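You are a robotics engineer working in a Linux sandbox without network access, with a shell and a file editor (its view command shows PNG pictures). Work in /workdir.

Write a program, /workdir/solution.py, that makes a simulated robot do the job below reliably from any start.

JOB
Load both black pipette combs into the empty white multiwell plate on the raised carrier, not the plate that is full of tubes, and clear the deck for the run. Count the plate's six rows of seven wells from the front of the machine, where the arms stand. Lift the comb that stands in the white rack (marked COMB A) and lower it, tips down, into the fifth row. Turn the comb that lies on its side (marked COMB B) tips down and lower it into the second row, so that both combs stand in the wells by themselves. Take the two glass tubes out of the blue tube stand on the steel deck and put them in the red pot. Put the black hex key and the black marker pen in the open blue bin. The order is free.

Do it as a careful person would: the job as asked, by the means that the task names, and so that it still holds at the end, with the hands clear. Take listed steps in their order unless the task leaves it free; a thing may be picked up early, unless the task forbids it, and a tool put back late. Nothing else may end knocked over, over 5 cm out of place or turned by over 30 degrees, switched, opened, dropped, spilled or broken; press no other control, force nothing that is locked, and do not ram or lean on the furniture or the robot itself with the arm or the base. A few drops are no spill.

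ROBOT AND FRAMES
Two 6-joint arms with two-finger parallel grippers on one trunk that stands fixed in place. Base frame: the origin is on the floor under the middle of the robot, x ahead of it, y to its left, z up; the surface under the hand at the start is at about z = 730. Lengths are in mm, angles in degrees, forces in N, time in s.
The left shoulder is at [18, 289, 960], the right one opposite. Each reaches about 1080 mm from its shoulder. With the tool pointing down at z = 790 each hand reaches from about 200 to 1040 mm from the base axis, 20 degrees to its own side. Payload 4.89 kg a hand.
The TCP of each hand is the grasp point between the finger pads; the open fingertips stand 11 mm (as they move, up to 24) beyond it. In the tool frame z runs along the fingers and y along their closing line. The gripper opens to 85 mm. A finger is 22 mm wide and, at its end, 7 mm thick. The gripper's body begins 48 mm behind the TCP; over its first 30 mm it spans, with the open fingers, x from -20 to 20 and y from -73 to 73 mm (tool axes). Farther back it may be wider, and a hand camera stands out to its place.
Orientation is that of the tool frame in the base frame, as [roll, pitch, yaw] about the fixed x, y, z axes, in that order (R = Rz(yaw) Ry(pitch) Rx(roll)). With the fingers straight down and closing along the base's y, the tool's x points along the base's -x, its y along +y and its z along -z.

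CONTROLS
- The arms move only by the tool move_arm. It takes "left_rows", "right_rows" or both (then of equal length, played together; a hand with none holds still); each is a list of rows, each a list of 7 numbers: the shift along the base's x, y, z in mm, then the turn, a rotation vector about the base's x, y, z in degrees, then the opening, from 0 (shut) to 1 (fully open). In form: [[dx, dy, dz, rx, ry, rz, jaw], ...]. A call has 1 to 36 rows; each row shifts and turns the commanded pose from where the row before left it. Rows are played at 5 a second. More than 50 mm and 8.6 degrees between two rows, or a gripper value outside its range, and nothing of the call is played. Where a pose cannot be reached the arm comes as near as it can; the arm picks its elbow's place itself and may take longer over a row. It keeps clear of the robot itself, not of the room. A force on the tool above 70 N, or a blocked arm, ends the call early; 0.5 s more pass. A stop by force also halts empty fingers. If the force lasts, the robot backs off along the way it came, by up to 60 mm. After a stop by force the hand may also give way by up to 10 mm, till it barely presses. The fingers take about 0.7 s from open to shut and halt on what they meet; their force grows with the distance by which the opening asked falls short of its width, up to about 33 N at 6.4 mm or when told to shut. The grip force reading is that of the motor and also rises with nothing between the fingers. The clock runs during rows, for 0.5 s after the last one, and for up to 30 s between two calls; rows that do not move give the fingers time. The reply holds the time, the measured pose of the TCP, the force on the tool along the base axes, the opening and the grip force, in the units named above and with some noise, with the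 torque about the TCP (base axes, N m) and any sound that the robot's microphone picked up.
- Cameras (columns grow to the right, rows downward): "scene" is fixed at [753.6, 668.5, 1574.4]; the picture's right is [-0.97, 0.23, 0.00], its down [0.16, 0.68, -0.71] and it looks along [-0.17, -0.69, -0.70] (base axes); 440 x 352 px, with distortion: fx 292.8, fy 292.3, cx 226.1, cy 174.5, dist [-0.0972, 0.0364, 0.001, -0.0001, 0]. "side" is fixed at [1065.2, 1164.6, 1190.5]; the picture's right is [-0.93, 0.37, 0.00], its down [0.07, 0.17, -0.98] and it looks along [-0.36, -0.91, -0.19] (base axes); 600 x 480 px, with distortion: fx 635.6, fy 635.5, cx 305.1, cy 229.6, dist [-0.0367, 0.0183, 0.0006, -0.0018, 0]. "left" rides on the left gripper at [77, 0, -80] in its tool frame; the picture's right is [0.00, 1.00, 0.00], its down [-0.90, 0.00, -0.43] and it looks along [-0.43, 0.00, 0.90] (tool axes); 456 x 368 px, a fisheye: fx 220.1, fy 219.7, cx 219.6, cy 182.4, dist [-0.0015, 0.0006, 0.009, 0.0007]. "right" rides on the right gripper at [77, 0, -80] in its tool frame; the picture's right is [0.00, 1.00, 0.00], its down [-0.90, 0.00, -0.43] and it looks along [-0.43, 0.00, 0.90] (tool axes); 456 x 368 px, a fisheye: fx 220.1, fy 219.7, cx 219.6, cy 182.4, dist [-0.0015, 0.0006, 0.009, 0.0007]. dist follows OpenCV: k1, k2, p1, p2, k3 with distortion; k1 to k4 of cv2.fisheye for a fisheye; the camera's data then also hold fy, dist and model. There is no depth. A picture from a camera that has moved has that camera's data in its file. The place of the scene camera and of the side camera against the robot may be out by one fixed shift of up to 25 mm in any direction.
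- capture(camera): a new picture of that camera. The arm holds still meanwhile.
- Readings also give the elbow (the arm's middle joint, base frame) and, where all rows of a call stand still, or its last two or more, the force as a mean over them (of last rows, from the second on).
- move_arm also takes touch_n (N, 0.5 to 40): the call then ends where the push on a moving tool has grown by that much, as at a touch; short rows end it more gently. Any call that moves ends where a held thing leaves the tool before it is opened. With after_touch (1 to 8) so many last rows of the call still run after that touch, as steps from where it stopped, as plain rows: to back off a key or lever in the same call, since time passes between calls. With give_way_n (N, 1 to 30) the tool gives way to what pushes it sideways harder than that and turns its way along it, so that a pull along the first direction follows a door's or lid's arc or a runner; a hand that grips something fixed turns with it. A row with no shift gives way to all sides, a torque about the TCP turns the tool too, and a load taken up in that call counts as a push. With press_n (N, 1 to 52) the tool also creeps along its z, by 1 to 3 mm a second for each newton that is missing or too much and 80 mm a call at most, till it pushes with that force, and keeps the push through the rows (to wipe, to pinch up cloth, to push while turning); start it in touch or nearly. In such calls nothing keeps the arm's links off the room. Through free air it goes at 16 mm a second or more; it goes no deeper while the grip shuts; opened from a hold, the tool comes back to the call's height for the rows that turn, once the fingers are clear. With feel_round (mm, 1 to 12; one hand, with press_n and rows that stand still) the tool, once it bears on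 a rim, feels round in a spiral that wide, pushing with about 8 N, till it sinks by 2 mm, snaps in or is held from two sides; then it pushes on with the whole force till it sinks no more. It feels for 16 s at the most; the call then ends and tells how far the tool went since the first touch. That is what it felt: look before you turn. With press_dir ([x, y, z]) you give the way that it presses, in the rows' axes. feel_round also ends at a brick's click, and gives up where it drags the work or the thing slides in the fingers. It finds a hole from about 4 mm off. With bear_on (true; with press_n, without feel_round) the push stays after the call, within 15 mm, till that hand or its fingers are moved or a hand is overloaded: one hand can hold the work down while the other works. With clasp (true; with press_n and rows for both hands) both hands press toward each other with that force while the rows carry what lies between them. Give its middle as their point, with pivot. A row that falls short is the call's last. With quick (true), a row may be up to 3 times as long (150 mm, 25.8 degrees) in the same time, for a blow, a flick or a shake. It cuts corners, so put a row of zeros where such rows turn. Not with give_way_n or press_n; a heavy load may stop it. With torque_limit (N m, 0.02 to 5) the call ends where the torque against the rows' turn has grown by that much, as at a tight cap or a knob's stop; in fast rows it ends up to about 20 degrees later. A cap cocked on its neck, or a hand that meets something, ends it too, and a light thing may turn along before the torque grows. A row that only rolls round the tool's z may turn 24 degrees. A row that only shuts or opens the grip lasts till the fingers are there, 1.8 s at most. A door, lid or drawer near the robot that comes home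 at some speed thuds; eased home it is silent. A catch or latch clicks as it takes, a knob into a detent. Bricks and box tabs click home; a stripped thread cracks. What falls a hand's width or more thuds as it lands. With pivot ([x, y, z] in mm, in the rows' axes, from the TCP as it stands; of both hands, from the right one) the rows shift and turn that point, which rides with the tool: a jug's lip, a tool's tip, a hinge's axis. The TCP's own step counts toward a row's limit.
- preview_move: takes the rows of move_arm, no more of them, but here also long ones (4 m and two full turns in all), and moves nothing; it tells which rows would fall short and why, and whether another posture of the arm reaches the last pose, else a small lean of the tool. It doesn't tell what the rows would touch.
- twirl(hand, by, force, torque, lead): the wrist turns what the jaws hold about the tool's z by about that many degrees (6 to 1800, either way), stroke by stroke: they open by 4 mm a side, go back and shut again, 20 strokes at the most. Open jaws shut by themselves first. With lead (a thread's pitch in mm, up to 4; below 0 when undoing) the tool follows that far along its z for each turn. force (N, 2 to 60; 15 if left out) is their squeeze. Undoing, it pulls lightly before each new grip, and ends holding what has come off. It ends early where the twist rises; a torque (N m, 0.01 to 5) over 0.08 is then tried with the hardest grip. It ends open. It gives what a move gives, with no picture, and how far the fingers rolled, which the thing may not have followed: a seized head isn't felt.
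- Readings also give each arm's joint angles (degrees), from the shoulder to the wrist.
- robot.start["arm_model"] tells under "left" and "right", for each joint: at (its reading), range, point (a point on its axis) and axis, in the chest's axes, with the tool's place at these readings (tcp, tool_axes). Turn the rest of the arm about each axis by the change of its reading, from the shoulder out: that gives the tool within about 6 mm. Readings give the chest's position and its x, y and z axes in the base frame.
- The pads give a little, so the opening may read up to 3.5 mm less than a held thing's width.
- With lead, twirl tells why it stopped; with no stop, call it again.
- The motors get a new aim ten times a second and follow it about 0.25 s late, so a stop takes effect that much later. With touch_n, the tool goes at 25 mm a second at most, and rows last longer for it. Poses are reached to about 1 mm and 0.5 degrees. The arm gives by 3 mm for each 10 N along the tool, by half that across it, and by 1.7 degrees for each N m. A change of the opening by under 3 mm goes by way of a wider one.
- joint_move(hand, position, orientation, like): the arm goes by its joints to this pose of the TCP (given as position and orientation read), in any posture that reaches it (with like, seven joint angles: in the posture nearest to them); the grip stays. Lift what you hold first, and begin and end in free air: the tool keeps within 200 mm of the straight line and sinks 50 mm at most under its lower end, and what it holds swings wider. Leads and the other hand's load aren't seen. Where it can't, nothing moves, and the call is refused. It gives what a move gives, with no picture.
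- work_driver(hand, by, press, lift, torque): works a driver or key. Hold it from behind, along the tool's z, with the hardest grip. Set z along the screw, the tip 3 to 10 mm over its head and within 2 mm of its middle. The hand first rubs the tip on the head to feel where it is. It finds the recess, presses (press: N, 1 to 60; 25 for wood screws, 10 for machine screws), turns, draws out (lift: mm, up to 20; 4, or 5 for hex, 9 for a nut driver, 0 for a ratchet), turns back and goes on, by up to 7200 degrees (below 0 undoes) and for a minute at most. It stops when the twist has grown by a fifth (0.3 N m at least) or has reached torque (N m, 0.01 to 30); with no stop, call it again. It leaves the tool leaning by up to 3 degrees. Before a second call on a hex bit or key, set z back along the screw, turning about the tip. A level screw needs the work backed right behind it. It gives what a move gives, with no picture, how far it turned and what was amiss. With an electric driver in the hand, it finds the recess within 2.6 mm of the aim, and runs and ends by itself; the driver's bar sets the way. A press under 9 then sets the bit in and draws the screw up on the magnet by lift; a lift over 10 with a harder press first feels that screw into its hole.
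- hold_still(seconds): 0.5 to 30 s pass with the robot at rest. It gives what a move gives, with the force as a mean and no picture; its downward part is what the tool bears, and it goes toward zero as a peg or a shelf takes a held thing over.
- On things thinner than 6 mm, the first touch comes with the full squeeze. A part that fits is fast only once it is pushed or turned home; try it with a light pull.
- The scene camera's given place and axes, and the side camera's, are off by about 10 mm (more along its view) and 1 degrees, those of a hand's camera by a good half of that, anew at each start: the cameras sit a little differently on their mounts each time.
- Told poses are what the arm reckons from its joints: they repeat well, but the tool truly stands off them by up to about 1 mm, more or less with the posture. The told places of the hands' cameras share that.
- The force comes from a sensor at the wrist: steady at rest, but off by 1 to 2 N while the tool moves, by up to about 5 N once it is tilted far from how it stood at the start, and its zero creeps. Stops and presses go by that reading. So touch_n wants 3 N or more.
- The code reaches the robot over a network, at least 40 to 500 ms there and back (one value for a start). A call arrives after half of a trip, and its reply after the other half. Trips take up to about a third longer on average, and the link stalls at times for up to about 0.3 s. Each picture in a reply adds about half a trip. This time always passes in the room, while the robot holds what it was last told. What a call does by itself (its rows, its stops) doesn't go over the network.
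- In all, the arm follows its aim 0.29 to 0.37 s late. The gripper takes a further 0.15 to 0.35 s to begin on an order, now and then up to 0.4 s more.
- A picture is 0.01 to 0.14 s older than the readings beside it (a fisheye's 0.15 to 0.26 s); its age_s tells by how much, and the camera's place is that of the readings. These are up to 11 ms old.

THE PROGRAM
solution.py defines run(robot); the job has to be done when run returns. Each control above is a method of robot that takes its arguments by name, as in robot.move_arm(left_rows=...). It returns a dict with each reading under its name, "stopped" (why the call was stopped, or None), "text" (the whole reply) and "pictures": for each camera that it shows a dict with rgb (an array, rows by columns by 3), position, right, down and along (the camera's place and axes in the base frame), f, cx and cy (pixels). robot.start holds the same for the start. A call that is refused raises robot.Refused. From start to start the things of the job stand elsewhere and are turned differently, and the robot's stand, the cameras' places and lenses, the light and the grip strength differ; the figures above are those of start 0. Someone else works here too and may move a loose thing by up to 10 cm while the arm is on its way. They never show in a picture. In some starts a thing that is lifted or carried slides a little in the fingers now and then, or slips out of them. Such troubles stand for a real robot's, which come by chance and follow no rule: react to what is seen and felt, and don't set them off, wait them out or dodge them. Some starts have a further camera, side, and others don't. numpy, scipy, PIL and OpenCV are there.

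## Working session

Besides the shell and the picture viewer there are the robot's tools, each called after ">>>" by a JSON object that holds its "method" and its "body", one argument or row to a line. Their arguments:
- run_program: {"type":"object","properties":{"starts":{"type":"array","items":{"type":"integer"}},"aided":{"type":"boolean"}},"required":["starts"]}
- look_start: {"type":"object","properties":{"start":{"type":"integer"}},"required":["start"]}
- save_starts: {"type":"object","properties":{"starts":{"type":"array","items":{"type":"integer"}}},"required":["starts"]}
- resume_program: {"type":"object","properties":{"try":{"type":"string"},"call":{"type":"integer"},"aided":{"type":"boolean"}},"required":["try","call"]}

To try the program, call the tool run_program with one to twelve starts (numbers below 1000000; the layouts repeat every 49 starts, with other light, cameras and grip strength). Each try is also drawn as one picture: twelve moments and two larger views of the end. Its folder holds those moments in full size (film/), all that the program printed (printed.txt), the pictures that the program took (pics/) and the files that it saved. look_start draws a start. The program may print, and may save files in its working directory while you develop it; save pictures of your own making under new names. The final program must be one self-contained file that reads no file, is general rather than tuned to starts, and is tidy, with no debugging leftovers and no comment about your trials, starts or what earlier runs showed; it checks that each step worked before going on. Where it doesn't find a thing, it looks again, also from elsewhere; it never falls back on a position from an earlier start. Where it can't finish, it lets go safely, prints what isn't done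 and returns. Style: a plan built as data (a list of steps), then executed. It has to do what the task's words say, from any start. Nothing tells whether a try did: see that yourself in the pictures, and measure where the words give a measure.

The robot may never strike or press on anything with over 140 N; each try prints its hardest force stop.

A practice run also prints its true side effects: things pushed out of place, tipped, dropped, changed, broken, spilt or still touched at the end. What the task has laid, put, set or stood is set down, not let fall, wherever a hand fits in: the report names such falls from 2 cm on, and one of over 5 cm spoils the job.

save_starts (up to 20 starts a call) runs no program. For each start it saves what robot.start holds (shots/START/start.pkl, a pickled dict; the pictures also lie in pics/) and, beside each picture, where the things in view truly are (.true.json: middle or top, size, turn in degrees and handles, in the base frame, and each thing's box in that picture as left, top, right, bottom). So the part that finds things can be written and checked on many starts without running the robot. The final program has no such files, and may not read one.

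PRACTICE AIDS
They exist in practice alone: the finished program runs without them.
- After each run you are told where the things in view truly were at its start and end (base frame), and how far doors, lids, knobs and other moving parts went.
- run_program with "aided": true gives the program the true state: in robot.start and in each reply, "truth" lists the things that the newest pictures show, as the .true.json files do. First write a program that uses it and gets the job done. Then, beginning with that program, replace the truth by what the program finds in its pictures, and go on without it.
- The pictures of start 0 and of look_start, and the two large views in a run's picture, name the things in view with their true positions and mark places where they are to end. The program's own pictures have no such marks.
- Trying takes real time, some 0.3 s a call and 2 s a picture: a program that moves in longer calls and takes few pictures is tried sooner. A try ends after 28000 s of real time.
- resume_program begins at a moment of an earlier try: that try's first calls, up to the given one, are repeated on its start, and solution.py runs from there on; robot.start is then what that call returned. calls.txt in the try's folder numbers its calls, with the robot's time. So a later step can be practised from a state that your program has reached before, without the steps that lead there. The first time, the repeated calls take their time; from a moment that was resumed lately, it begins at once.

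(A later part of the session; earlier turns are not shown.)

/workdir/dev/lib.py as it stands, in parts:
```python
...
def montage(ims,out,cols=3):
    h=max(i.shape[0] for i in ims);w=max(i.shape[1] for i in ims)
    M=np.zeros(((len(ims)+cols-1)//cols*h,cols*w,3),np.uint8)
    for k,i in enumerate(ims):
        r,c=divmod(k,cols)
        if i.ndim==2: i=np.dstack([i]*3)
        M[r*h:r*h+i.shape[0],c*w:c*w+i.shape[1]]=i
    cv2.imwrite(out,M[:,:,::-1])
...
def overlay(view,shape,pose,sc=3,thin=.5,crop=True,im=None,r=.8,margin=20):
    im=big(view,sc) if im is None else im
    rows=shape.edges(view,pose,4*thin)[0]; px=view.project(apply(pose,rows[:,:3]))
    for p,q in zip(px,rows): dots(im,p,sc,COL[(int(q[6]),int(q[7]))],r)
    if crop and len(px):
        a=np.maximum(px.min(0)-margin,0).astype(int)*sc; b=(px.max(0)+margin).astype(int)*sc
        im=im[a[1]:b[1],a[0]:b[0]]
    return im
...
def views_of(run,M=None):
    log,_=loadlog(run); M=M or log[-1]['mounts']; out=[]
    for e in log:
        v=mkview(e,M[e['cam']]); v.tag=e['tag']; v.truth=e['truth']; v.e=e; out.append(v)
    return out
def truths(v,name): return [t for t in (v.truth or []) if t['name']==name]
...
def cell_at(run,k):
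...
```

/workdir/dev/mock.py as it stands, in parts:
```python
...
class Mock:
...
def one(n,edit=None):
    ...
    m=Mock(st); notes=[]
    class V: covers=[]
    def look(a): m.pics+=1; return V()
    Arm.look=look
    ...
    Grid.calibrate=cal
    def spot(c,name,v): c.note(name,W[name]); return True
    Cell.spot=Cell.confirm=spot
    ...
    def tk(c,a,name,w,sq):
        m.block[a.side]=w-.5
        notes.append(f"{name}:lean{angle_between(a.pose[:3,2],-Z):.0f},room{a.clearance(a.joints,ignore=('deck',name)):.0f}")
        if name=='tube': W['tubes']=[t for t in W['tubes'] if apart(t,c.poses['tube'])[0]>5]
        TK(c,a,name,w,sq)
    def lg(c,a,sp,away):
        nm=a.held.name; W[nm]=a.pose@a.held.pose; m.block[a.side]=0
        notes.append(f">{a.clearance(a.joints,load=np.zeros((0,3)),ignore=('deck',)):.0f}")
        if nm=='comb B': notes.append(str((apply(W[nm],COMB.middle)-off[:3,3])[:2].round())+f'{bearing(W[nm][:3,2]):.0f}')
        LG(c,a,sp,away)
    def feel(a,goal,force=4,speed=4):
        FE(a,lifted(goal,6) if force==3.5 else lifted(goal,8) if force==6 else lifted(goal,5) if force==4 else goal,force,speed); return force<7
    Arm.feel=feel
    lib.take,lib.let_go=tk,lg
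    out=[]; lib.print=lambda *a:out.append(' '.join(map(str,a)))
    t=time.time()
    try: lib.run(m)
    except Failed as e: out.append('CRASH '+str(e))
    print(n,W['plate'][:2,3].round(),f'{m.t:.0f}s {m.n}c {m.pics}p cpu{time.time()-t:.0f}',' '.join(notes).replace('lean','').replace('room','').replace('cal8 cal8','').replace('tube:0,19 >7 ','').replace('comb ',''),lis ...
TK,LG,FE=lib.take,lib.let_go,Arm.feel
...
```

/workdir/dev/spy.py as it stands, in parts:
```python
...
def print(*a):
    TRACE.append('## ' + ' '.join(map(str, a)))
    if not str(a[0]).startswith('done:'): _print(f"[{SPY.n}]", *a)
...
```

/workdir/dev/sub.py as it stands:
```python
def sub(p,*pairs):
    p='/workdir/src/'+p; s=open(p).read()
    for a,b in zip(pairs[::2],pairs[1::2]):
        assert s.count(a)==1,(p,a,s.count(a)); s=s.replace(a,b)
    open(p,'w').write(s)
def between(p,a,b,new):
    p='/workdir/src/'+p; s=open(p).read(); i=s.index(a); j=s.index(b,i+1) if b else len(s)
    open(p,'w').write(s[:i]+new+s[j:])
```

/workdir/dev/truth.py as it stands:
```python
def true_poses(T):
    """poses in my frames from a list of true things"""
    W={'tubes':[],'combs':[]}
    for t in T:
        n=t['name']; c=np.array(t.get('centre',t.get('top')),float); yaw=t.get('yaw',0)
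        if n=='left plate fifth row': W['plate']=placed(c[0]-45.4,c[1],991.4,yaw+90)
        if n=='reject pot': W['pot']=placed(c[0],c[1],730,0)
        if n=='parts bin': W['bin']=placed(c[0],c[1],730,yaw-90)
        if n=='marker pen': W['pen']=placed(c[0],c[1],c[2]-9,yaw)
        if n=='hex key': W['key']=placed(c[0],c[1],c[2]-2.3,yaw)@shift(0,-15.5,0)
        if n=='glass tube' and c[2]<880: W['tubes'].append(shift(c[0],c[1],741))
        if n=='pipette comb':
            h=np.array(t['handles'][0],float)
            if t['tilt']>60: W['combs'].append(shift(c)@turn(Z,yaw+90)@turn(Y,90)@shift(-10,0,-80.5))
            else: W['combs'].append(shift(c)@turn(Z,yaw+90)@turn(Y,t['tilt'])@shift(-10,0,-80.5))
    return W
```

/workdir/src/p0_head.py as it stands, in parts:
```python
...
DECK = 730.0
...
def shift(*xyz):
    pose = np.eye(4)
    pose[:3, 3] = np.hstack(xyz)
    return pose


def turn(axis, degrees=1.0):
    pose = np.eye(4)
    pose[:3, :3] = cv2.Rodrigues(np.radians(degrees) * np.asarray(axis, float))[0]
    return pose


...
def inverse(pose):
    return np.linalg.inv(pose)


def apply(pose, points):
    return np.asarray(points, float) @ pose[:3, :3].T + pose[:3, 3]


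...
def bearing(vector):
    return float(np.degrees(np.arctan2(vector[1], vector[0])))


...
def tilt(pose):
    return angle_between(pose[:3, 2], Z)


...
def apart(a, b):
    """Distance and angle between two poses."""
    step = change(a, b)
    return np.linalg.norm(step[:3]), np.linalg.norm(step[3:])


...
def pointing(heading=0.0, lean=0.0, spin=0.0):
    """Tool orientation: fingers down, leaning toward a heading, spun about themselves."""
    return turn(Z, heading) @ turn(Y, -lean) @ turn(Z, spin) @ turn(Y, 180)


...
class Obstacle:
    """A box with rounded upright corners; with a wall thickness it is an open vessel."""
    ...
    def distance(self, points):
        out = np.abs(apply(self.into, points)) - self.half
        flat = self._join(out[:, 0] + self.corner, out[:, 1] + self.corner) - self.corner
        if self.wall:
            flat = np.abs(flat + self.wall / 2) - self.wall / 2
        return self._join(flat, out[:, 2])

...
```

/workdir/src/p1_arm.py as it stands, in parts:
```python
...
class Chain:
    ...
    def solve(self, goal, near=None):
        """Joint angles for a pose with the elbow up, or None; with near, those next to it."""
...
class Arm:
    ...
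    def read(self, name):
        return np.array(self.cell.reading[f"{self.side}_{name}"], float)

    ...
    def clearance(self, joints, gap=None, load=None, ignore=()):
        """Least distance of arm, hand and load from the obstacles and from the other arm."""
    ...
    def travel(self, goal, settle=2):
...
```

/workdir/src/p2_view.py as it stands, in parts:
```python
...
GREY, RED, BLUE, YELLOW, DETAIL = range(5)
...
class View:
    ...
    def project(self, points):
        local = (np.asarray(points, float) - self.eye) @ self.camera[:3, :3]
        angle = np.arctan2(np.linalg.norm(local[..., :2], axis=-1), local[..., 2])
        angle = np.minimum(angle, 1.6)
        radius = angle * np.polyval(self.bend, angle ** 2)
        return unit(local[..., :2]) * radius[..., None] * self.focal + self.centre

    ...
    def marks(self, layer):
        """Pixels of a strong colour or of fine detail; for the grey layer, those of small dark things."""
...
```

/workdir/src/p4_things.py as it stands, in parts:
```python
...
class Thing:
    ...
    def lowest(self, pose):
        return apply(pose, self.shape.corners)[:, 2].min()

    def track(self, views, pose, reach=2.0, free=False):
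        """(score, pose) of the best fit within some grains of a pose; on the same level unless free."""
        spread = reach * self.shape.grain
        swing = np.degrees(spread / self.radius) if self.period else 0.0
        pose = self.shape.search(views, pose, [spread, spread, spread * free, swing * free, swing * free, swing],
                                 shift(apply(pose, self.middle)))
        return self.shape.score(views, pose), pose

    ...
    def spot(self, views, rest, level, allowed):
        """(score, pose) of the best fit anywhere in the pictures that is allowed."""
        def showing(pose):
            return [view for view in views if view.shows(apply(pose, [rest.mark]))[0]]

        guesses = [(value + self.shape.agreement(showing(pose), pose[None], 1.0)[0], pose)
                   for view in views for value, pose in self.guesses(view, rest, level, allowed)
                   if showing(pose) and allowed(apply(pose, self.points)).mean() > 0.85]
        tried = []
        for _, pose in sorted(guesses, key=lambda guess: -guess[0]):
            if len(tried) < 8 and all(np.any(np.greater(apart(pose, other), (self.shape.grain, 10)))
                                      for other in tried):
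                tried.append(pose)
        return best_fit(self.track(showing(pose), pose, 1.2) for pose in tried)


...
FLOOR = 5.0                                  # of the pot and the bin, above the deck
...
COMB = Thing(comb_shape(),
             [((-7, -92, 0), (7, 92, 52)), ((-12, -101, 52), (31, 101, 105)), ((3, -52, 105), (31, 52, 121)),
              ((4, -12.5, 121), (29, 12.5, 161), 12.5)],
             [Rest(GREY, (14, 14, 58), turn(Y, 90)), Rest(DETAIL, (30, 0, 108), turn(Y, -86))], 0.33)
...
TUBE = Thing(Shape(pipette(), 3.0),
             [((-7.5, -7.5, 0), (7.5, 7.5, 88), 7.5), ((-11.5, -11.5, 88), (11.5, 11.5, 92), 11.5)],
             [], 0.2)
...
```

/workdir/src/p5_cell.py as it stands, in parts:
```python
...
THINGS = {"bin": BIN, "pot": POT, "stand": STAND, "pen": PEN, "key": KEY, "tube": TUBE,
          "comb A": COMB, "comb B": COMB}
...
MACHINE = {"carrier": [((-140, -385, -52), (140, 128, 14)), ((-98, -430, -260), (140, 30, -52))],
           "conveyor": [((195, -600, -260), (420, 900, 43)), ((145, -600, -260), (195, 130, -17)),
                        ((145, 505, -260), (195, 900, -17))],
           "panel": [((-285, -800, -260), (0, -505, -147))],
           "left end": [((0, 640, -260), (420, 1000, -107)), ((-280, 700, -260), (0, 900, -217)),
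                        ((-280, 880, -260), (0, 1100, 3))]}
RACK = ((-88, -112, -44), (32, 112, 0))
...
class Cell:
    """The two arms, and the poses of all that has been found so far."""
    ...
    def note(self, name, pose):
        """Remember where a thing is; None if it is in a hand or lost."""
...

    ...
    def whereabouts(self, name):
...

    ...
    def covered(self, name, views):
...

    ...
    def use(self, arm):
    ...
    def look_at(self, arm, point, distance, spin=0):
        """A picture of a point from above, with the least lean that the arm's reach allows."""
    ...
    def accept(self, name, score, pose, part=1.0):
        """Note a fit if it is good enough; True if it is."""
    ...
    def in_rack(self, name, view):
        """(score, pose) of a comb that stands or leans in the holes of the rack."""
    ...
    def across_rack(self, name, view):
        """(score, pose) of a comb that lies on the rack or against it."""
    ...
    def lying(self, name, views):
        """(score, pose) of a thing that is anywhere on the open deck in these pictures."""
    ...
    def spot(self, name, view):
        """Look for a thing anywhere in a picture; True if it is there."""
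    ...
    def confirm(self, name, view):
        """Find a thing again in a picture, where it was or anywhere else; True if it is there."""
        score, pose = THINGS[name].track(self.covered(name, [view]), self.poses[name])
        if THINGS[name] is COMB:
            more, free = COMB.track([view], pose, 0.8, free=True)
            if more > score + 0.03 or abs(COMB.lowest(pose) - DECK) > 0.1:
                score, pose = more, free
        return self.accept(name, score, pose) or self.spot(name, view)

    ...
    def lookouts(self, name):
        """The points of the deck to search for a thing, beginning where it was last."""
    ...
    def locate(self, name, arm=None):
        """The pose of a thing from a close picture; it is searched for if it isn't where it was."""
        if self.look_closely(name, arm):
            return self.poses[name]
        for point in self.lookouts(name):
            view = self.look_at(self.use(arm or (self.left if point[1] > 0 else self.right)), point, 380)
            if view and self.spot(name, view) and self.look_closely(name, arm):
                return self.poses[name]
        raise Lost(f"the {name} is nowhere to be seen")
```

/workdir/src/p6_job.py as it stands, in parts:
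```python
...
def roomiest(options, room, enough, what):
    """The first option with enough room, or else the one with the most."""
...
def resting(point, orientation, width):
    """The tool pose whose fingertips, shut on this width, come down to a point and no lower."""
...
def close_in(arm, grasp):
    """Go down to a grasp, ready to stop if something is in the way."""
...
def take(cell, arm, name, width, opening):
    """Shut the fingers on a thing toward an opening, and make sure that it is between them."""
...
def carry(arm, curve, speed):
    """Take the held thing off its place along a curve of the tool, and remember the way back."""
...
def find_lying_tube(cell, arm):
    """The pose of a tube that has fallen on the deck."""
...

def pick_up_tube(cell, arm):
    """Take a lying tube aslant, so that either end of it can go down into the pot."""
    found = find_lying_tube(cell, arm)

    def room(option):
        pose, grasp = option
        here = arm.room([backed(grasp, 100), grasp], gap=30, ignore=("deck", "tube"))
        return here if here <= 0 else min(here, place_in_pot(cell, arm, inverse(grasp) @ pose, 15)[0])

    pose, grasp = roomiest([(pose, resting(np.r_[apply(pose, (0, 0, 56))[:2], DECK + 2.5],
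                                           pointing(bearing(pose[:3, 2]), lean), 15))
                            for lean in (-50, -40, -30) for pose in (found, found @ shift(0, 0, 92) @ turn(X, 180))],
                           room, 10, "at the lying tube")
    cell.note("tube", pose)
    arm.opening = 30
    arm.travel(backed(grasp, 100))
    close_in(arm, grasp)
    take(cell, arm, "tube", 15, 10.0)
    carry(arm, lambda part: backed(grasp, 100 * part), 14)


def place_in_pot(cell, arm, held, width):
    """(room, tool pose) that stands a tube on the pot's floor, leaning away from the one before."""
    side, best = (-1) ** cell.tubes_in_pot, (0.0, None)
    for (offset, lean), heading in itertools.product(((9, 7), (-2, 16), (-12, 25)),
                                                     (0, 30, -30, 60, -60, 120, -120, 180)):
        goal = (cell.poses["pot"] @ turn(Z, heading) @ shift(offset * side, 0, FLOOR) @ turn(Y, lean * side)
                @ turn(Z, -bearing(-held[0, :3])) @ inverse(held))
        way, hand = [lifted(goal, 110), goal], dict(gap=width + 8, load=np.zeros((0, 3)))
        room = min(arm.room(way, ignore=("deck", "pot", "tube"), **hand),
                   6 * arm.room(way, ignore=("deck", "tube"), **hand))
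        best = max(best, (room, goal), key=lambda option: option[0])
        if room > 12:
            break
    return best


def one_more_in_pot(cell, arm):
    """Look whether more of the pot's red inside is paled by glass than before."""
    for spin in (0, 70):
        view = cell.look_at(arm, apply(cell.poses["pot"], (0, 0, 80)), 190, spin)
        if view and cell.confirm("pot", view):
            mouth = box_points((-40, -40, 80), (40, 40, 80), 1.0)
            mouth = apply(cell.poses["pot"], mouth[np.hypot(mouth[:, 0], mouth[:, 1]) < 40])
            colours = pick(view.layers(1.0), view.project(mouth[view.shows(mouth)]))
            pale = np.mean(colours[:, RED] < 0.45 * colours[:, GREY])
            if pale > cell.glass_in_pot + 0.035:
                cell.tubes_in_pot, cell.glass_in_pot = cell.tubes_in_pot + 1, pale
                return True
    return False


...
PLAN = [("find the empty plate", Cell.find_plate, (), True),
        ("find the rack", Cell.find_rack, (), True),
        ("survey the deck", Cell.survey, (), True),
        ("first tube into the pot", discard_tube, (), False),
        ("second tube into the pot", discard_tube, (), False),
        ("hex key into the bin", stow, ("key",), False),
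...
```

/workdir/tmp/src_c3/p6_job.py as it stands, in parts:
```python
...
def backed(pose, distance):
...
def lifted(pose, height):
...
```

```bash
cd /workdir && cat > tmp/e.py <<'E'
exec(open('dev/lib.py').read())
TR={'key':'hex key','pen':'marker pen'}; MID={'key':(0,15.5,2.5),'pen':(0,0,9)}
for run in sys.argv[1:]:
    V=views_of(run); out=[]
    c=cell_at(run,22); S=[v for v in V if 'survey' in v.tag]
    for n in('pen','key'): c.note(n,None)
    for n in('pen','key'):
        t=time.time(); s,p=c.lying(n,S); c.accept(n,s,p); T=[t_['centre'] for v in S for t_ in truths(v,TR[n])]
        out.append(f"S {n} {s:.2f} e{np.linalg.norm(apply(p,MID[n])-T[0]):.1f} {time.time()-t:.0f}s;")
    for k,v in enumerate(V):
        if v.tag.endswith(('stow/locate/look_at','stow/approach')):
            c=cell_at(run,k)
            n=min([n for n in TR if c.poses.get(n) is not None],key=lambda n:np.linalg.norm(v.project(c.whereabouts(n))-v.project(apply(v.tool,(0,0,120)))))
            s,p=THINGS[n].track(c.covered(n,[v]),c.poses[n]); T=truths(v,TR[n])
            out.append(f"{k}{n} {s:.2f} e{np.linalg.norm(apply(p,MID[n])-T[0]['centre']) if T else -1:.1f}")
    print(run,' '.join(out),flush=True)
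E
(python3 tmp/e.py 013_start{1,2,4} 012_start0 > tmp/o1 2>&1 &  python3 tmp/e.py 013_start{6,7,8} 012_start5 > tmp/o2 2>&1; wait); cat tmp/o1 tmp/o2
```

```text
013_start1 S pen 0.70 e1.6 8s; S key 0.80 e1.3 13s; 32key 0.80 e1.3 33key 0.55 e1.4 35pen 0.74 e1.9 36pen 0.60 e1.7
013_start2 S pen 0.67 e1.8 7s; S key 0.86 e0.8 12s; 32key 0.56 e0.5 33key 0.57 e0.7 36pen 0.71 e1.5 37pen 0.47 e2.2
013_start4 S pen 0.62 e0.7 7s; S key 0.61 e1.8 13s; 32key 0.61 e1.2 33key 0.47 e0.9 34key 0.61 e0.9 35key 0.55 e0.7 37pen 0.68 e0.5 38pen 0.65 e0.8
012_start0 S pen 0.65 e1.6 8s; S key 0.75 e2.0 12s; 31key 0.74 e0.9 32key 0.65 e1.0 35pen 0.71 e1.0 36pen 0.63 e1.1
013_start6 S pen 0.65 e2.1 7s; S key 0.81 e2.3 12s; 32key 0.81 e1.8 33key 0.87 e2.2 37pen 0.69 e1.7 38pen 0.65 e2.3
013_start7 S pen 0.71 e1.2 6s; S key 0.83 e1.1 12s; 32key 0.77 e1.0 33key 0.72 e1.4 34key 0.79 e0.8 35key 0.61 e0.5 36pen 0.63 e0.6 37pen 0.59 e1.0
013_start8 S pen 0.72 e0.4 9s; S key 0.68 e2.0 15s; 32key 0.78 e1.6 33key 0.57 e1.4 36pen 0.62 e0.5 37pen 0.72 e1.1
012_start5 S pen 0.71 e0.4 10s; S key 0.89 e0.9 16s; 31key 0.64 e0.5 32key 0.51 e0.8 33pen 0.74 e1.1 34key 0.09 e414.8 35key 0.07 e413.0 36pen 0.66 e0.1 37pen 0.69 e1.6 38pen 0.67 e0.4 39key 0.00 e363.9 40key 0.00 e364.1 41pen 0.67 e1.3 42pen 0.65 e2.1 43key 0.00 e214.8 44pen 0.00 e0.4 45key 0.09 e38.5 46key 0.00 e38.3 47key 0.00 e361.5 48key 0.00 e363.1 49key 0.01 e361.3 50pen 0.68 e0.2 51pen 0.70 e1.9 52key 0.01 e236.3 53pen 0.65 e0.4 54pen 0.75 e1.1
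```

```bash
cd /workdir && python3 - <<'E'
exec(open('dev/sub.py').read())
sub('p5_cell.py','''        return self.accept(name, score, pose) or self.spot(name, view)''','''        return self.accept(name, score, pose, 0.8 if THINGS[name].shape.slim else 1.0) or self.spot(name, view)''',
'''        for point in self.lookouts(name):
            view = self.look_at(self.use(arm or (self.left if point[1] > 0 else self.right)), point, 380)
''','''        for spin, point in itertools.product((0, 70), self.lookouts(name)):
            view = self.look_at(self.use(arm or (self.left if point[1] > 0 else self.right)), point, 380, spin)
''')
E
cat > tmp/e.py <<'E'
exec(open('dev/lib.py').read())
run='017_start4'; V=views_of(run); ims=[]
for k,v in enumerate(V):
    c=cell_at(run,k); c.note('comb A',None); T=[t for t in truths(v,'pipette comb')]
    print(k,v.tag,v.eye,[(t['centre'],t['yaw'],t['tilt']) for t in T])
    if k==0: continue
    t=time.time(); s,p=c.lying('comb A',[v]); print('  lying',s,None if p is None else (apply(p,(10,0,80.5)),p[:3,2],p[:3,0]),time.time()-t,len(v.marks(DETAIL)))
    t=time.time(); s2,p2=c.across_rack('comb A',v); print('  across',s2,time.time()-t)
    t=time.time(); s2,p2=c.in_rack('comb A',v); print('  in',s2,time.time()-t)
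    im=overlay(v,COMB.shape,p,sc=1,crop=False,r=.5); ims.append(im)
montage(ims,'tmp/a.png',3)
E
python3 tmp/e.py
```

```text
0 body/take_standing/approach [511.59 244.46 972.61] [([650.0, 340.0, 815.0], -90.0, 5), ([915.0, 91.0, 751.0], -82.0, 90)]
1 body/shots/look_at [ 558.24  351.08 1153.35] [([965.0, 435.0, 751.0], -95.0, 86), ([915.0, 91.0, 751.0], -82.0, 90)]
  lying 0.18054316317589805 (array([773.97, -11.07, 751.  ]), array([ 0.23, -0.97, -0.  ]), array([-0., -0., -1.])) 20.550811767578125 39992
  across 0.19342764766060472 5.618071794509888
  in 0.22717971067135773 1.6478238105773926
2 body/shots/look_at [ 627.15  268.98 1055.31] [([965.0, 435.0, 751.0], -95.0, 86), ([915.0, 91.0, 751.0], -82.0, 90)]
  lying 0.15458655865610008 (array([922.57, 404.66, 751.  ]), array([0.98, 0.22, 0.  ]), array([ 0.,  0., -1.])) 13.152034521102905 35308
  across 0.19253833621280475 5.482257843017578
  in 0.21578309569548526 1.6000547409057617
3 body/shots/look_at [ 640.9   418.82 1054.05] [([965.0, 435.0, 751.0], -95.0, 86), ([915.0, 91.0, 751.0], -82.0, 90)]
  lying 0.15702276729021192 (array([854.07, 134.59, 751.09]), array([ 0.09, -0.99,  0.07]), array([-0.01,  0.07,  1.  ])) 14.365066289901733 42211
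  across 0.16198887874343582 5.9711010456085205
  in 0.19283214075296096 1.9202189445495605
```

View /workdir/tmp/a.png

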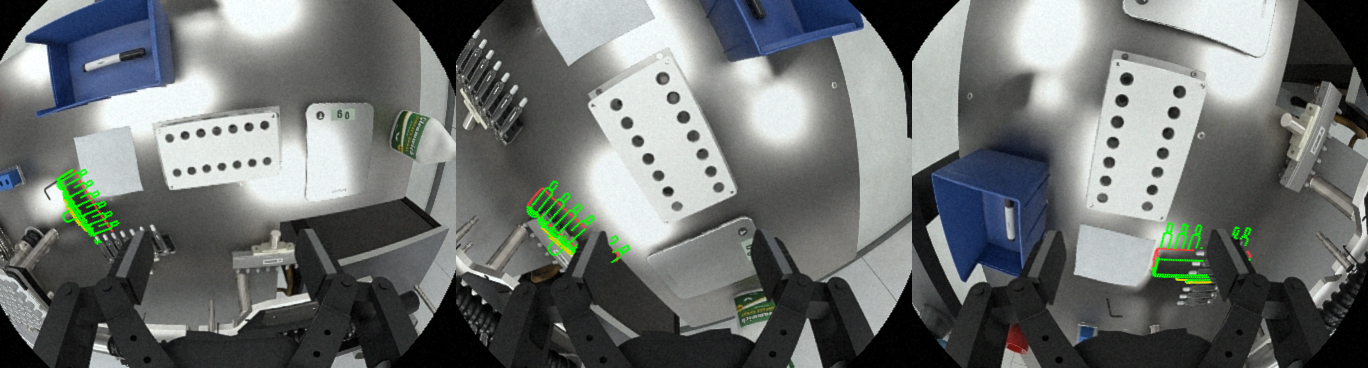

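```bash
cd /workdir && cat > tmp/e.py <<'E'
exec(open('dev/lib.py').read())
run='017_start4'; V=views_of(run); ims=[]
for k in (1,3):
    v=V[k]
    c=cell_at(run,k); c.note('comb A',None); c.obstacles['left end']=[]
    t=time.time(); s,p=c.lying('comb A',[v]); print('  lying',s,None if p is None else (apply(p,(10,0,80.5)),p[:3,2],p[:3,0]),time.time()-t,len(v.marks(DETAIL)))
    im=overlay(v,COMB.shape,p,sc=1,crop=False,r=.5); ims.append(im)
    m=np.zeros(v.grey.shape,np.uint8); q=v.marks(DETAIL); m[q[:,1],q[:,0]]=255; ims.append(m)
montage(ims,'tmp/a.png',2)
E
python3 tmp/e.py
```

```text
  lying 0.34616239795186116 (array([683.63, 826.54, 751.09]), array([-0.4 , -0.92,  0.07]), array([0.03, 0.06, 1.  ])) 25.333133220672607 39992
  lying 0.3999099302675782 (array([965.36, 435.17, 751.09]), array([-0.99,  0.09,  0.07]), array([ 0.07, -0.01,  1.  ])) 19.013119220733643 42211
```

View /workdir/tmp/a.png

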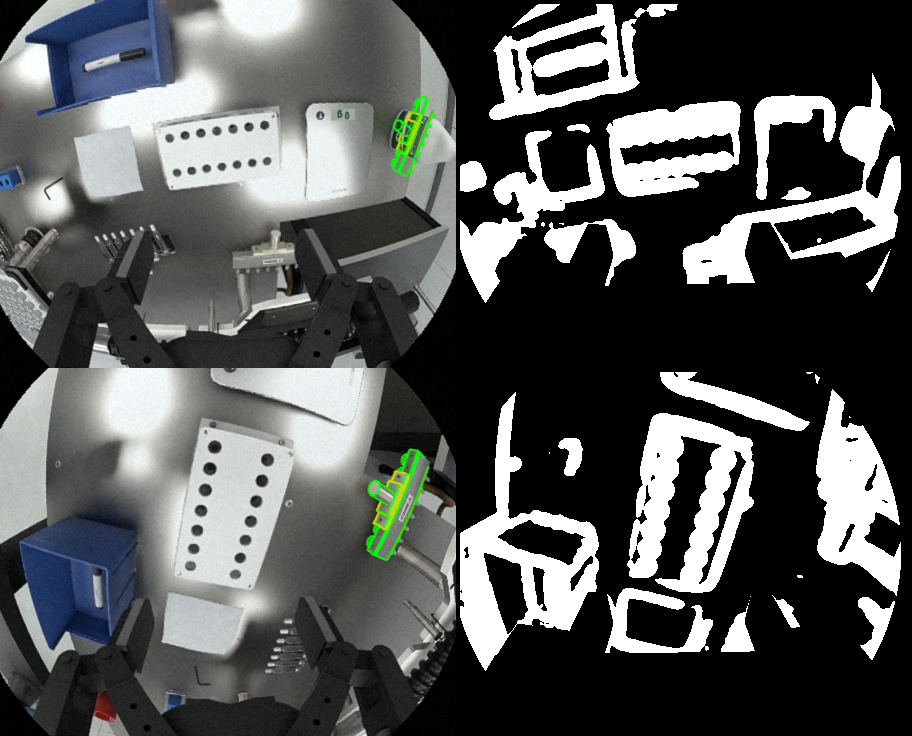

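```bash
cd /workdir && python3 - <<'E'
exec(open('dev/sub.py').read())
sub('p4_things.py','.mean() > 0.85]','.mean() > 0.7]')
s=open('dev/mock.py').read()
a=s.index("    def spot(c,name,v)"); b=s.index("    def tk(")
s=s[:a]+'''    Cell.lying=lambda c,name,vs:(1,W[name]) if not(name.startswith('comb') and tilt(W[name])<45) else (0,None)
    Cell.in_rack=lambda c,name,v:(1,W[name]) if tilt(W[name])<45 else (0,None)
    Cell.across_rack=lambda c,name,v:(0,None)
    Cell.confirm=lambda c,name,v:c.accept(name,1,W[name])
    Cell.standing=lambda c,name,v,g:(1,W[name])
    lib.fit_tube=lambda c,v,g:max([(float(apart(g,t)[0]<9),t) for t in W['tubes']]+[(0,g)],key=lambda x:x[0])
    lib.lies_in_bin=lambda c,nm:c.look_at(c.use(c.right),apply(c.poses['bin'],(0,0,5)),280) is not None
    lib.find_lying_tube=lambda c,a:W['lying']
    def omp(c,a):
        c.tubes_in_pot+=1; return c.look_at(a,apply(c.poses['pot'],(0,0,80)),190) is not None
    lib.one_more_in_pot=omp
    lib.measure_held_comb=lambda a:None
'''+s[b:]
s=s.replace("if nm=='comb B': notes","if nm.startswith('comb'): notes").replace("f'{bearing(W[nm][:3,2]):.0f}')","(f'{bearing(W[nm][:3,2]):.0f}' if tilt(W[nm])>45 else f'f{bearing(W[nm][:3,0]):.0f}'))")
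s=s.replace('''notes.append(f"{name}:lean''','''notes.append(f"{a.side[0].upper()}{name}:lean''')
s=s.replace("return force<7","return force<7 or force==10")
s=s.replace(".replace('tube:0,19 >7 ','')",".replace('Rtube:0,19 >7 ','T ')")
open('dev/mock.py','w').write(s)
E
(python3 dev/mock.py 0 1 2 3 4 5 6 > tmp/o1 2>&1 &  python3 dev/mock.py 7 8 9 10 11 12 13 > tmp/o2 2>&1; wait); cat tmp/o1 tmp/o2; head -14 tmp/mockA.txt
```

```text
0 [ 881. -183.] 406s 126c 50p cpu36  T T Rkey:10,16 >6 Rpen:0,19 >3 RA:40,49 >85 [ 936. -183.]f0 LB:16,56 >83 [816. 116.]38 LB:16,95 >25 [ 845. -183.]f0 []
1 [ 831. -183.] 420s 127c 50p cpu29  T T Rkey:0,24 >8 Rpen:0,32 >5 RA:40,40 >85 [ 936. -183.]f0 LB:8,42 >109 [866. 141.]38 LB:16,46 >25 [ 845. -183.]f0 []
2 [ 781. -183.] 425s 131c 50p cpu29  T T Rkey:0,51 >8 Rpen:10,36 >5 RA:40,55 >85 [ 936. -183.]f0 LB:0,28 >85 [866.  91.]23 LB:16,28 >25 [ 845. -183.]f0 []
3 [ 881. -233.] 418s 126c 50p cpu29  T T Rkey:0,8 >8 Rpen:0,107 >5 RA:40,42 >85 [ 936. -183.]f0 LB:22,67 >102 [891. 166.]53 LB:19,41 >26 [ 845. -183.]f0 []
4 [ 881. -183.] 415s 126c 50p cpu32  T T Rkey:0,64 >8 Rpen:0,59 >5 RA:40,16 >85 [ 936. -183.]f0 LB:16,56 >83 [816. 116.]38 LB:16,95 >25 [ 845. -183.]f0 []
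5 [ 881. -183.] 407s 126c 50p cpu32  T T Rkey:0,56 >8 Rpen:0,116 >5 RA:40,16 >85 [ 936. -183.]f0 LB:16,56 >83 [816. 116.]38 LB:16,95 >25 [ 845. -183.]f0 []
6 [ 781. -133.] 413s 126c 50p cpu28  T T Rkey:18,37 >6 Rpen:0,31 >5 RA:40,28 >85 [ 936. -183.]f0 LB:0,28 >85 [866.  91.]23 LB:16,28 >25 [ 845. -183.]f0 []
7 [ 781. -183.] 404s 128c 50p cpu30  T T Rkey:10,39 >8 Rpen:0,72 >5 RA:40,56 >85 [ 936. -183.]f0 LB:0,28 >85 [866.  91.]23 LB:16,28 >25 [ 845. -183.]f0 []
8 [ 831. -233.] 420s 130c 50p cpu31  T T Rkey:26,25 >6 Rpen:0,58 >5 RA:40,61 >85 [ 936. -183.]f0 LB:8,42 >109 [866. 141.]38 LB:16,46 >25 [ 845. -183.]f0 []
9 [ 831. -133.] 415s 126c 50p cpu31  T T Rkey:26,11 >4 Rpen:0,104 >5 RA:40,71 >85 [ 936. -183.]f0 LB:0,28 >85 [866. 141.]23 LB:16,28 >25 [ 845. -183.]f0 []
10 [ 881. -133.] 420s 128c 50p cpu34  T T Rkey:34,12 >8 Rpen:0,18 >5 RA:40,40 >85 [ 936. -183.]f0 LB:8,42 >98 [841. 141.]38 LB:16,71 >25 [ 845. -183.]f0 []
11 [ 831. -183.] 408s 126c 50p cpu27  T T Rkey:10,51 >8 Rpen:0,62 >5 RA:40,21 >85 [ 936. -183.]f0 LB:8,42 >109 [866. 141.]38 LB:16,46 >25 [ 845. -183.]f0 []
12 [ 831. -133.] 405s 125c 50p cpu28  T T Rkey:0,81 >8 Rpen:0,93 >5 RA:40,19 >85 [ 936. -183.]f0 LB:0,28 >85 [866. 141.]23 LB:16,28 >25 [ 845. -183.]f0 []
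13 [ 781. -183.] 423s 130c 50p cpu26  T T Rkey:18,30 >8 Rpen:0,32 >5 RA:40,51 >85 [ 936. -183.]f0 LB:0,28 >85 [866.  91.]23 LB:16,28 >25 [ 845. -183.]f0 []
3 [ 881. -233.] 384s 122c 47p cpu20  key:0,12 >8 pen:0,107 >5 A:40,42 >84 B:16,63 >112 [865. 141.]38 B:19,58 >20 [ 845. -183.]-25 []
0 [ 881. -183.] 379s 123c 47p cpu23  key:10,18 >6 pen:0,19 >3 A:40,49 >84 B:16,62 >85 [840. 166.]38 B:16,62 >19 [ 845. -183.]-15 []
46 [ 881. -183.] 384s 124c 47p cpu26  key:18,8 >2 pen:29,12 >6 A:40,21 >84 B:16,62 >85 [840. 166.]38 B:16,62 >19 [ 845. -183.]-15 []
8 [ 831. -233.] 392s 126c 47p cpu20  key:26,22 >8 pen:0,58 >5 A:40,61 >84 B:8,46 >113 [865. 141.]38 B:16,52 >19 [ 845. -183.]-18 []
```

```bash
cd /workdir && cat > dev/m4.py <<'E'
from mock import *
def free(W,th,p):
    obs=[Obstacle(W['rack'],*RACK)]+[Obstacle(W['plate'],*b) for bs in MACHINE.values() for b in bs]
    for n in('bin','pot','stand'): obs+=[Obstacle(W[n],*b) for b in THINGS[n].bulk]
    return min(o.distance(apply(p,th.points)).min() for o in obs)>3
mode=sys.argv[1]
for seed in map(int,sys.argv[2:]):
    rng=np.random.default_rng(seed)
    def edit(W):
        for _ in range(999):
            yaw=rng.uniform(-180,180)
            if mode=='T':
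                c=W['stand'][:2,3]+rng.uniform(-130,130,2); p=shift(c,738)@turn(Z,yaw)@turn(Y,86)@shift(0,0,-46)
                if free(W,TUBE,p): W['lying']=p; W['tubes'].pop(); print('tube',c.round(),round(yaw),end=' '); return
                continue
            name='comb '+mode; k=rng.integers(2); r=COMB.rests[k]
            if mode=='A': yaw=rng.choice([0,180])+rng.normal()*25
            else: yaw=25+rng.choice([0,180])+rng.normal()*25
            c=(W['rack'][:2,3]+[-30,0]+rng.uniform(-220,220,2)*[1,.5]) if mode=='A' else W['comb B'][:2,3]+[0,40]+rng.uniform(-100,100,2)
            p=turn(Z,yaw)@r.attitude; p=shift(c-apply(p,COMB.middle)[:2],DECK-COMB.lowest(p))@p
            if free(W,COMB,p) and (mode=='B' or np.linalg.norm(c-apply(W['comb B'],COMB.middle)[:2])>230):
                W[name]=p; print(name,'down' if k else 'up',c.round(),round(bearing(p[:3,2])),end=' '); return
    lib.PLAN[:]=[s for s in PLAN0 if s[3] or (mode=='T' and 'tube' in s[0]) or (mode!='T' and 'comb' in s[0])] if 'PLAN0' in globals() or not globals().update(PLAN0=list(lib.PLAN)) else None
    one(seed%49,edit)
E
(python3 dev/m4.py A 0 1 2 3 4 5 6 7 8 9 > tmp/o1 2>&1 &  (python3 dev/m4.py T 0 1 2 3 4 5 6 7; python3 dev/m4.py B 10 11 12 13 14 15 16 17) > tmp/o2 2>&1; wait); cat tmp/o1 tmp/o2 | cut -c1-330
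```

```text
comb A down [459. 409.] -164 Traceback (most recent call last):
  File "/workdir/dev/m4.py", line 24, in <module>
    one(seed%49,edit)
    ~~~^^^^^^^^^^^^^^
  File "/workdir/dev/mock.py", line 69, in one
    try: lib.run(m)
         ~~~~~~~^^^
  File "/workdir/src/p6_job.py", line 574, in run
    if not attempt(cell, title, action, arguments):
           ~~~~~~~^^^^^^^^^^^^^^^^^^^^^^^^^^^^^^^^
  File "/workdir/src/p6_job.py", line 561, in attempt
    action(cell, *arguments)
    ~~~~~~^^^^^^^^^^^^^^^^^^
  File "/workdir/src/p6_job.py", line 531, in load_comb
    cell.locate(name)
    ~~~~~~~~~~~^^^^^^
  File "/workdir/src/p5_cell.py", line 242, in locate
    if view and self.spot(name, view) and self.look_closely(name, arm):
                ~~~~~~~~~^^^^^^^^^^^^
  File "/workdir/src/p5_cell.py", line 192, in spot
    if THINGS[name] is COMB and np.linalg.norm((view.eye - self.rack[:3, 3])[:2]) < 300:
                                                ^^^^^^^^
AttributeError: 'V' object has no attribute 'eye'
tube [ 731. -203.] -174 0 [ 881. -183.] 205s 58c 43p cpu18  Rtube:0,19 >7 ['second tube into the pot: no room for the hand at the lying tube']
tube [ 675. -361.] -61 1 [ 831. -183.] 206s 58c 43p cpu18  Rtube:0,19 >7 ['second tube into the pot: no room for the hand at the lying tube']
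tube [ 498. -228.] -86 2 [ 781. -183.] 207s 59c 43p cpu21  Rtube:0,19 >7 ['second tube into the pot: no room for the hand at the lying tube']
tube [ 544. -377.] 30 3 [ 881. -233.] 208s 58c 43p cpu19  Rtube:0,19 >7 ['second tube into the pot: no room for the hand at the lying tube']
tube [ 653. -186.] 160 4 [ 881. -183.] 205s 58c 43p cpu24  Rtube:0,19 >7 ['second tube into the pot: no room for the hand at the lying tube']
tube [ 730. -306.] 110 5 [ 881. -183.] 206s 58c 43p cpu15  Rtube:0,19 >7 ['second tube into the pot: no room for the hand at the lying tube']
tube [ 433. -169.] -136 6 [ 781. -133.] 207s 58c 43p cpu18  Rtube:0,19 >7 ['second tube into the pot: no room for the hand at the lying tube']
tube [ 498. -213.] -99 7 [ 781. -183.] 206s 59c 43p cpu24  Rtube:0,19 >7 ['second tube into the pot: no room for the hand at the lying tube']
comb B up [765. 172.] 5 10 [ 881. -133.] 228s 62c 28p cpu15  RA:40,40 >85 [ 936. -183.]f0 LB:16,90 >25 [ 845. -183.]f0 []
comb B down [691.  49.] -124 11 [ 831. -183.] 256s 72c 30p cpu19  RA:40,21 >85 [ 936. -183.]f0 LB:4,18 >51 [716.  74.]-124 LB:12,37 >43 [ 825. -183.]f-180 []
comb B down [721. 140.] 44 12 [ 831. -133.] 264s 74c 29p cpu16  RA:40,19 >85 [ 936. -183.]f0 LB:47,30 >97 [644. 340.]f0 RB:35,31 >44 [ 845. -183.]f0 []
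comb B down [688.  35.] 49 13 [ 781. -183.] 228s 60c 28p cpu15  RA:40,51 >85 [ 936. -183.]f0 LB:46,48 >94 [ 825. -183.]f-180 []
comb B down [907. 148.] 166 14 [ 881. -183.] 193s 51c 30p cpu31  RA:40,26 >85 [ 936. -183.]f0 ['comb B into the second row: no way to take comb B as it lies']
comb B up [874.  73.] -137 15 [ 831. -133.] 256s 69c 30p cpu36  RA:40,35 >85 [ 936. -183.]f0 LB:16,20 >97 [874. 173.]-107 LB:16,43 >25 [ 845. -183.]f0 []
comb B down [755. 144.] -129 16 [ 831. -183.] 235s 63c 28p cpu17  RA:40,23 >85 [ 936. -183.]f0 LB:13,73 >44 [ 825. -183.]f-180 []
comb B up [809.  63.] 12 17 [ 881. -183.] 247s 69c 30p cpu19  RA:40,27 >85 [ 936. -183.]f0 LB:0,71 >94 [784.  88.]27 LB:16,97 >25 [ 845. -183.]f0 []
```

```bash
cd /workdir && sed -i 's/    class V: covers=\[\]/    class V: covers=[]/; s/def look(a): m.pics+=1; return V()/def look(a): m.pics+=1; v=V(); v.eye=apply(a.pose,LENS); return v/' dev/mock.py && cat > tmp/e.py <<'E'
exec(open('dev/lib.py').read())
def why(a,q,**k):
    if q is None: return None
    c=a.cell; full=c.obstacles; out={}
    for n in full:
        if full[n]: out[n]=round(a.clearance(q,ignore=[m for m in full if m!=n],**k))
    return {n:v for n,v in out.items() if v<30}
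c=cell_at('013_start4',22); a=c.right; print(c.poses['pot'][:3,3])
found=shift(562,-217,738)@turn(Z,108)@turn(Y,86)@shift(0,0,-46)
for lean in(-50,-40,-30):
  for pose in (found, found @ shift(0, 0, 92) @ turn(X, 180)):
    g=resting(np.r_[apply(pose, (0, 0, 56))[:2], DECK + 2.5],pointing(bearing(pose[:3, 2]), lean), 15)
    held=inverse(g)@pose
    print(lean,why(a,a.chain.solve(g),gap=30),place_in_pot(c,a,held,15)[0],held[:3,2],held[:3,3])
    for offset,ln in ((9, 7), (-2, 16), (-12, 25)):
        goal = (c.poses["pot"] @ shift(offset, 0, FLOOR) @ turn(Y, ln) @ turn(Z, -bearing(-held[0, :3])) @ inverse(held))
        print('    ',goal[:3,2],goal[:3,3]-c.poses['pot'][:3,3],why(a,a.chain.solve(goal),gap=23))
E
python3 tmp/e.py
```

```text
[ 408.93 -396.25  730.  ]
-50 {'deck': 3, 'bin': 28, 'key': 17} 21.197416045379782 [-0.59  0.   -0.81] [31.21 -0.   70.5 ]
     [ 0.48  0.   -0.87] [ 2.12 -0.   81.79] None
     [ 0.34  0.   -0.94] [ 3.21 -0.   81.92] None
     [ 0.19  0.   -0.98] [ 5.18 -0.   80.16] {'pot': 5}
-50 {'deck': 3, 'stand': -11} 11.026551451593733 [-0.69  0.   -0.72] [36.12 -0.   66.37]
     [ 0.6  0.  -0.8] [-2.09 -0.   79.75] None
     [ 0.47  0.   -0.88] [-1.26 -0.   80.56] None
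     [ 0.33  0.   -0.95] [ 0.55 -0.   79.52] None
-40 {'deck': 3, 'key': 23} 4.428882153686203 [-0.72  0.   -0.69] [39.72 -0.   63.33]
     [ 0.63  0.   -0.78] [ 0.02 -0.   79.21] None
     [ 0.5   0.   -0.87] [ 0.74 -0.   79.71] None
     [ 0.36  0.   -0.93] [ 2.39 -0.   78.36] None
-40 {'deck': 3, 'stand': -7} 0.0 [-0.81  0.   -0.59] [43.85 -0.   58.41]
     [ 0.73  0.   -0.68] [-3.82 -0.   76.91] None
     [ 0.62  0.   -0.79] [-3.41 -0.   78.02] None
     [ 0.48  0.   -0.87] [-1.97 -0.   77.35] None
-30 {'deck': 3, 'key': 26} 0.0 [-0.83  0.   -0.56] [46.77 -0.   54.47]
     [ 0.75  0.   -0.66] [-1.42 -0.   76.04] None
     [ 0.64  0.   -0.77] [-1.18 -0.   76.79] None
     [ 0.52  0.   -0.86] [ 0.04 -0.   75.78] None
-30 {'deck': 3, 'stand': 0} 0.0 [-0.9   0.   -0.44] [49.98  0.   48.91]
     [ 0.84  0.   -0.54] [-4.8  -0.   73.56] None
     [ 0.74  0.   -0.67] [-4.9  -0.   74.87] None
     [ 0.63  0.   -0.78] [-3.94 -0.   74.47] None
```

```bash
cd /workdir && python3 - <<'E'
exec(open('dev/sub.py').read())
sub('p6_job.py','''    for (offset, lean), heading in itertools.product(((9, 7), (-2, 16), (-12, 25)),
                                                     (0, 30, -30, 60, -60, 120, -120, 180)):
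''','''    for flip, (offset, lean), heading in itertools.product((0, 180), ((9, 7), (-2, 16), (-12, 25)),
                                                           (0, 30, -30, 60, -60, 90, -90, 120, -120, 180)):
''','''@ turn(Z, -bearing(-held[0, :3])) @''','''@ turn(Z, flip - bearing(-held[0, :3])) @''')
E
(python3 dev/m4.py A 0 1 2 3 4 5 6 7 8 9 > tmp/o1 2>&1 &  (python3 dev/m4.py T 0 1 2 3 4 5 6 7 8 9 10 11) > tmp/o2 2>&1; wait); cat tmp/o1 tmp/o2 | cut -c1-330
```

```text
Still running in the background as job /tmp/bash_jobs.1000/a12a90ebfbaf (pid 5363).
```

```bash
cd /workdir && cat tmp/o1 tmp/o2 | cut -c1-330
```

```text
comb A down [459. 409.] -164 0 [ 881. -183.] 236s 66c 38p cpu49  LB:16,56 >83 [816. 116.]38 LB:16,95 >25 [ 845. -183.]f0 ['comb A into the fifth row: no way to take comb A as it lies', 'comb A still in its row: no way to take comb A as it lies']
comb A up [788. 334.] -157 1 [ 831. -183.] 309s 83c 34p cpu183  LA:0,16 >34 [863. 309.]-37 LA:17,27 >20 [ 936. -183.]f0 LB:8,42 >109 [866. 141.]38 LB:16,46 >25 [ 845. -183.]f0 []
comb A up [726. 372.] -153 2 [ 781. -183.] 310s 85c 34p cpu171  LA:22,10 >53 [876. 322.]-48 LA:16,27 >21 [ 936. -183.]f0 LB:0,28 >85 [866.  91.]23 LB:16,28 >25 [ 845. -183.]f0 []
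tube [ 731. -203.] -174 0 [ 881. -183.] 205s 58c 43p cpu15  Rtube:0,19 >7 ['second tube into the pot: no room for the hand at the lying tube']
tube [ 675. -361.] -61 1 [ 831. -183.] 206s 58c 43p cpu15  Rtube:0,19 >7 ['second tube into the pot: no room for the hand at the lying tube']
tube [ 498. -228.] -86 2 [ 781. -183.] 211s 59c 33p cpu15  T Rtube:50,0 >1 []
tube [ 544. -377.] 30 3 [ 881. -233.] 208s 58c 43p cpu21  Rtube:0,19 >7 ['second tube into the pot: no room for the hand at the lying tube']
tube [ 653. -186.] 160 4 [ 881. -183.] 218s 60c 33p cpu17  T Rtube:50,9 >3 []
tube [ 730. -306.] 110 5 [ 881. -183.] 206s 58c 43p cpu15  Rtube:0,19 >7 ['second tube into the pot: no room for the hand at the lying tube']
tube [ 433. -169.] -136 6 [ 781. -133.] 207s 58c 43p cpu19  Rtube:0,19 >7 ['second tube into the pot: no room for the hand at the lying tube']
tube [ 498. -213.] -99 7 [ 781. -183.] 212s 60c 33p cpu18  T Rtube:50,8 >1 []
tube [ 696. -388.] 104 8 [ 831. -233.] 209s 59c 43p cpu17  Rtube:0,19 >7 ['second tube into the pot: no room for the hand at the lying tube']
tube [ 656. -152.] 100 9 [ 831. -133.] 215s 60c 33p cpu17  T Rtube:50,3 >3 []
tube [ 574. -175.] 164 10 [ 881. -133.] 216s 60c 33p cpu20  T Rtube:50,5 >3 []
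tube [ 508. -199.] -170 11 [ 831. -183.] 205s 58c 43p cpu17  Rtube:0,19 >7 ['second tube into the pot: no room for the hand at the lying tube']
```

```bash
cd /workdir && kill -- -$(cat /tmp/bash_jobs.1000/a12a90ebfbaf/pid); python3 - <<'E'
exec(open('dev/sub.py').read())
between('p6_job.py','def pick_up_tube','def one_more_in_pot','''def pick_up_tube(cell, arm):
    """Take a lying tube aslant, so that one end of it can go down into the pot."""
    found = find_lying_tube(cell, arm)

    def room(option):
        pose, grasp = option
        here = arm.room([backed(grasp, 100), grasp], gap=30, ignore=("deck", "tube"))
        return here if here <= 0 else min(here, place_in_pot(cell, arm, inverse(grasp) @ pose, 15)[0])

    pose, grasp = roomiest([(pose, resting(np.r_[apply(pose, (0, 0, 72 + 0.3 * lean))[:2], DECK + 2.5],
                                           pointing(bearing(pose[:3, 2]), lean), 15))
                            for lean in (-50, -40, -30, -20, -10)
                            for pose in (found, found @ shift(0, 0, 92) @ turn(X, 180))], room, 8, "at the lying tube")
    cell.note("tube", pose)
    arm.opening = 30
    arm.travel(backed(grasp, 100))
    close_in(arm, grasp)
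    take(cell, arm, "tube", 15, 10.0)
    carry(arm, lambda part: backed(grasp, 100 * part), 14)


def place_in_pot(cell, arm, held, width):
    """(room, tool pose) that stands a tube in the pot as low as the hand fits, leaning away from the one before."""
    side, best = (-1) ** cell.tubes_in_pot, (0.0, None)
    for height, flip, lean, heading in itertools.product((0, 12, 24), (0, 180), (7, 16, 25, 34, 42),
                                                         (0, 30, -30, 60, -60, 90, -90, 135, -135, 180)):
        goal = (cell.poses["pot"] @ turn(Z, heading) @ shift(max(17 - 1.15 * lean, -27) * side, 0, FLOOR + height)
                @ turn(Y, lean * side) @ turn(Z, flip - bearing(-held[0, :3])) @ inverse(held))
        way, hand = [lifted(goal, 110), goal], dict(gap=width + 8, load=np.zeros((0, 3)))
        joints = arm.chain.solve(goal) if goal[2, 2] < -0.7 else None
        if joints is not None and 6 * arm.clearance(joints, ignore=("deck", "tube"), **hand) > best[0]:
            room = min(arm.room(way, ignore=("deck", "pot", "tube"), **hand),
                       6 * arm.room(way, ignore=("deck", "tube"), **hand))
            best = max(best, (room, goal), key=lambda option: option[0])
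            if room > 12:
                break
    return best


''')
s=open('dev/mock.py').read()
s=s.replace("        if nm.startswith('comb'): notes","        if nm=='tube': notes.append(f'h{W[nm][2,3]-735:.0f}t{tilt(W[nm]):.0f}')\n        if nm.startswith('comb'): notes")
open('dev/mock.py','w').write(s)
E
(python3 dev/m4.py T 0 1 2 3 4 5 6 7  > tmp/o1 2>&1 &  (python3 dev/m4.py T  8 9 10 11 12 13 14 15) > tmp/o2 2>&1; wait); cat tmp/o1 tmp/o2 | cut -c1-330
```

```text
tube [ 731. -203.] -174 0 [ 881. -183.] 205s 58c 43p cpu17  T h0t7 ['second tube into the pot: no room for the hand at the lying tube']
tube [ 675. -361.] -61 1 [ 831. -183.] 206s 58c 43p cpu17  T h0t7 ['second tube into the pot: no room for the hand at the lying tube']
tube [ 498. -228.] -86 2 [ 781. -183.] 213s 60c 33p cpu13  T h0t7 Rtube:50,1 >2 h0t25 []
tube [ 544. -377.] 30 3 [ 881. -233.] 211s 58c 33p cpu14  T h0t7 Rtube:30,76 >7 h12t25 []
tube [ 653. -186.] 160 4 [ 881. -183.] 218s 60c 33p cpu14  T h0t7 Rtube:50,10 >4 h0t16 []
tube [ 730. -306.] 110 5 [ 881. -183.] 206s 58c 43p cpu17  T h0t7 ['second tube into the pot: no room for the hand at the lying tube']
tube [ 433. -169.] -136 6 [ 781. -133.] 208s 57c 33p cpu14  T h0t7 Rtube:30,9 >7 h12t25 []
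tube [ 498. -213.] -99 7 [ 781. -183.] 212s 60c 33p cpu14  T h0t7 Rtube:50,9 >2 h0t25 []
tube [ 696. -388.] 104 8 [ 831. -233.] 209s 59c 43p cpu17  T h0t7 ['second tube into the pot: no room for the hand at the lying tube']
tube [ 656. -152.] 100 9 [ 831. -133.] 215s 60c 33p cpu13  T h0t7 Rtube:50,3 >4 h0t16 []
tube [ 574. -175.] 164 10 [ 881. -133.] 215s 60c 33p cpu14  T h0t7 Rtube:40,10 >3 h0t25 []
tube [ 508. -199.] -170 11 [ 831. -183.] 206s 57c 33p cpu13  T h0t7 Rtube:10,13 >9 h24t42 []
tube [ 716. -341.] -90 12 [ 831. -133.] 206s 58c 43p cpu17  T h0t7 ['second tube into the pot: no room for the hand at the lying tube']
tube [ 642. -229.] 131 13 [ 781. -183.] 206s 59c 43p cpu17  T h0t7 ['second tube into the pot: no room for the hand at the lying tube']
tube [ 706. -319.] 94 14 [ 881. -183.] 206s 58c 43p cpu17  T h0t7 ['second tube into the pot: no room for the hand at the lying tube']
tube [ 682. -300.] 69 15 [ 831. -133.] 207s 58c 43p cpu17  T h0t7 ['second tube into the pot: no room for the hand at the lying tube']
```

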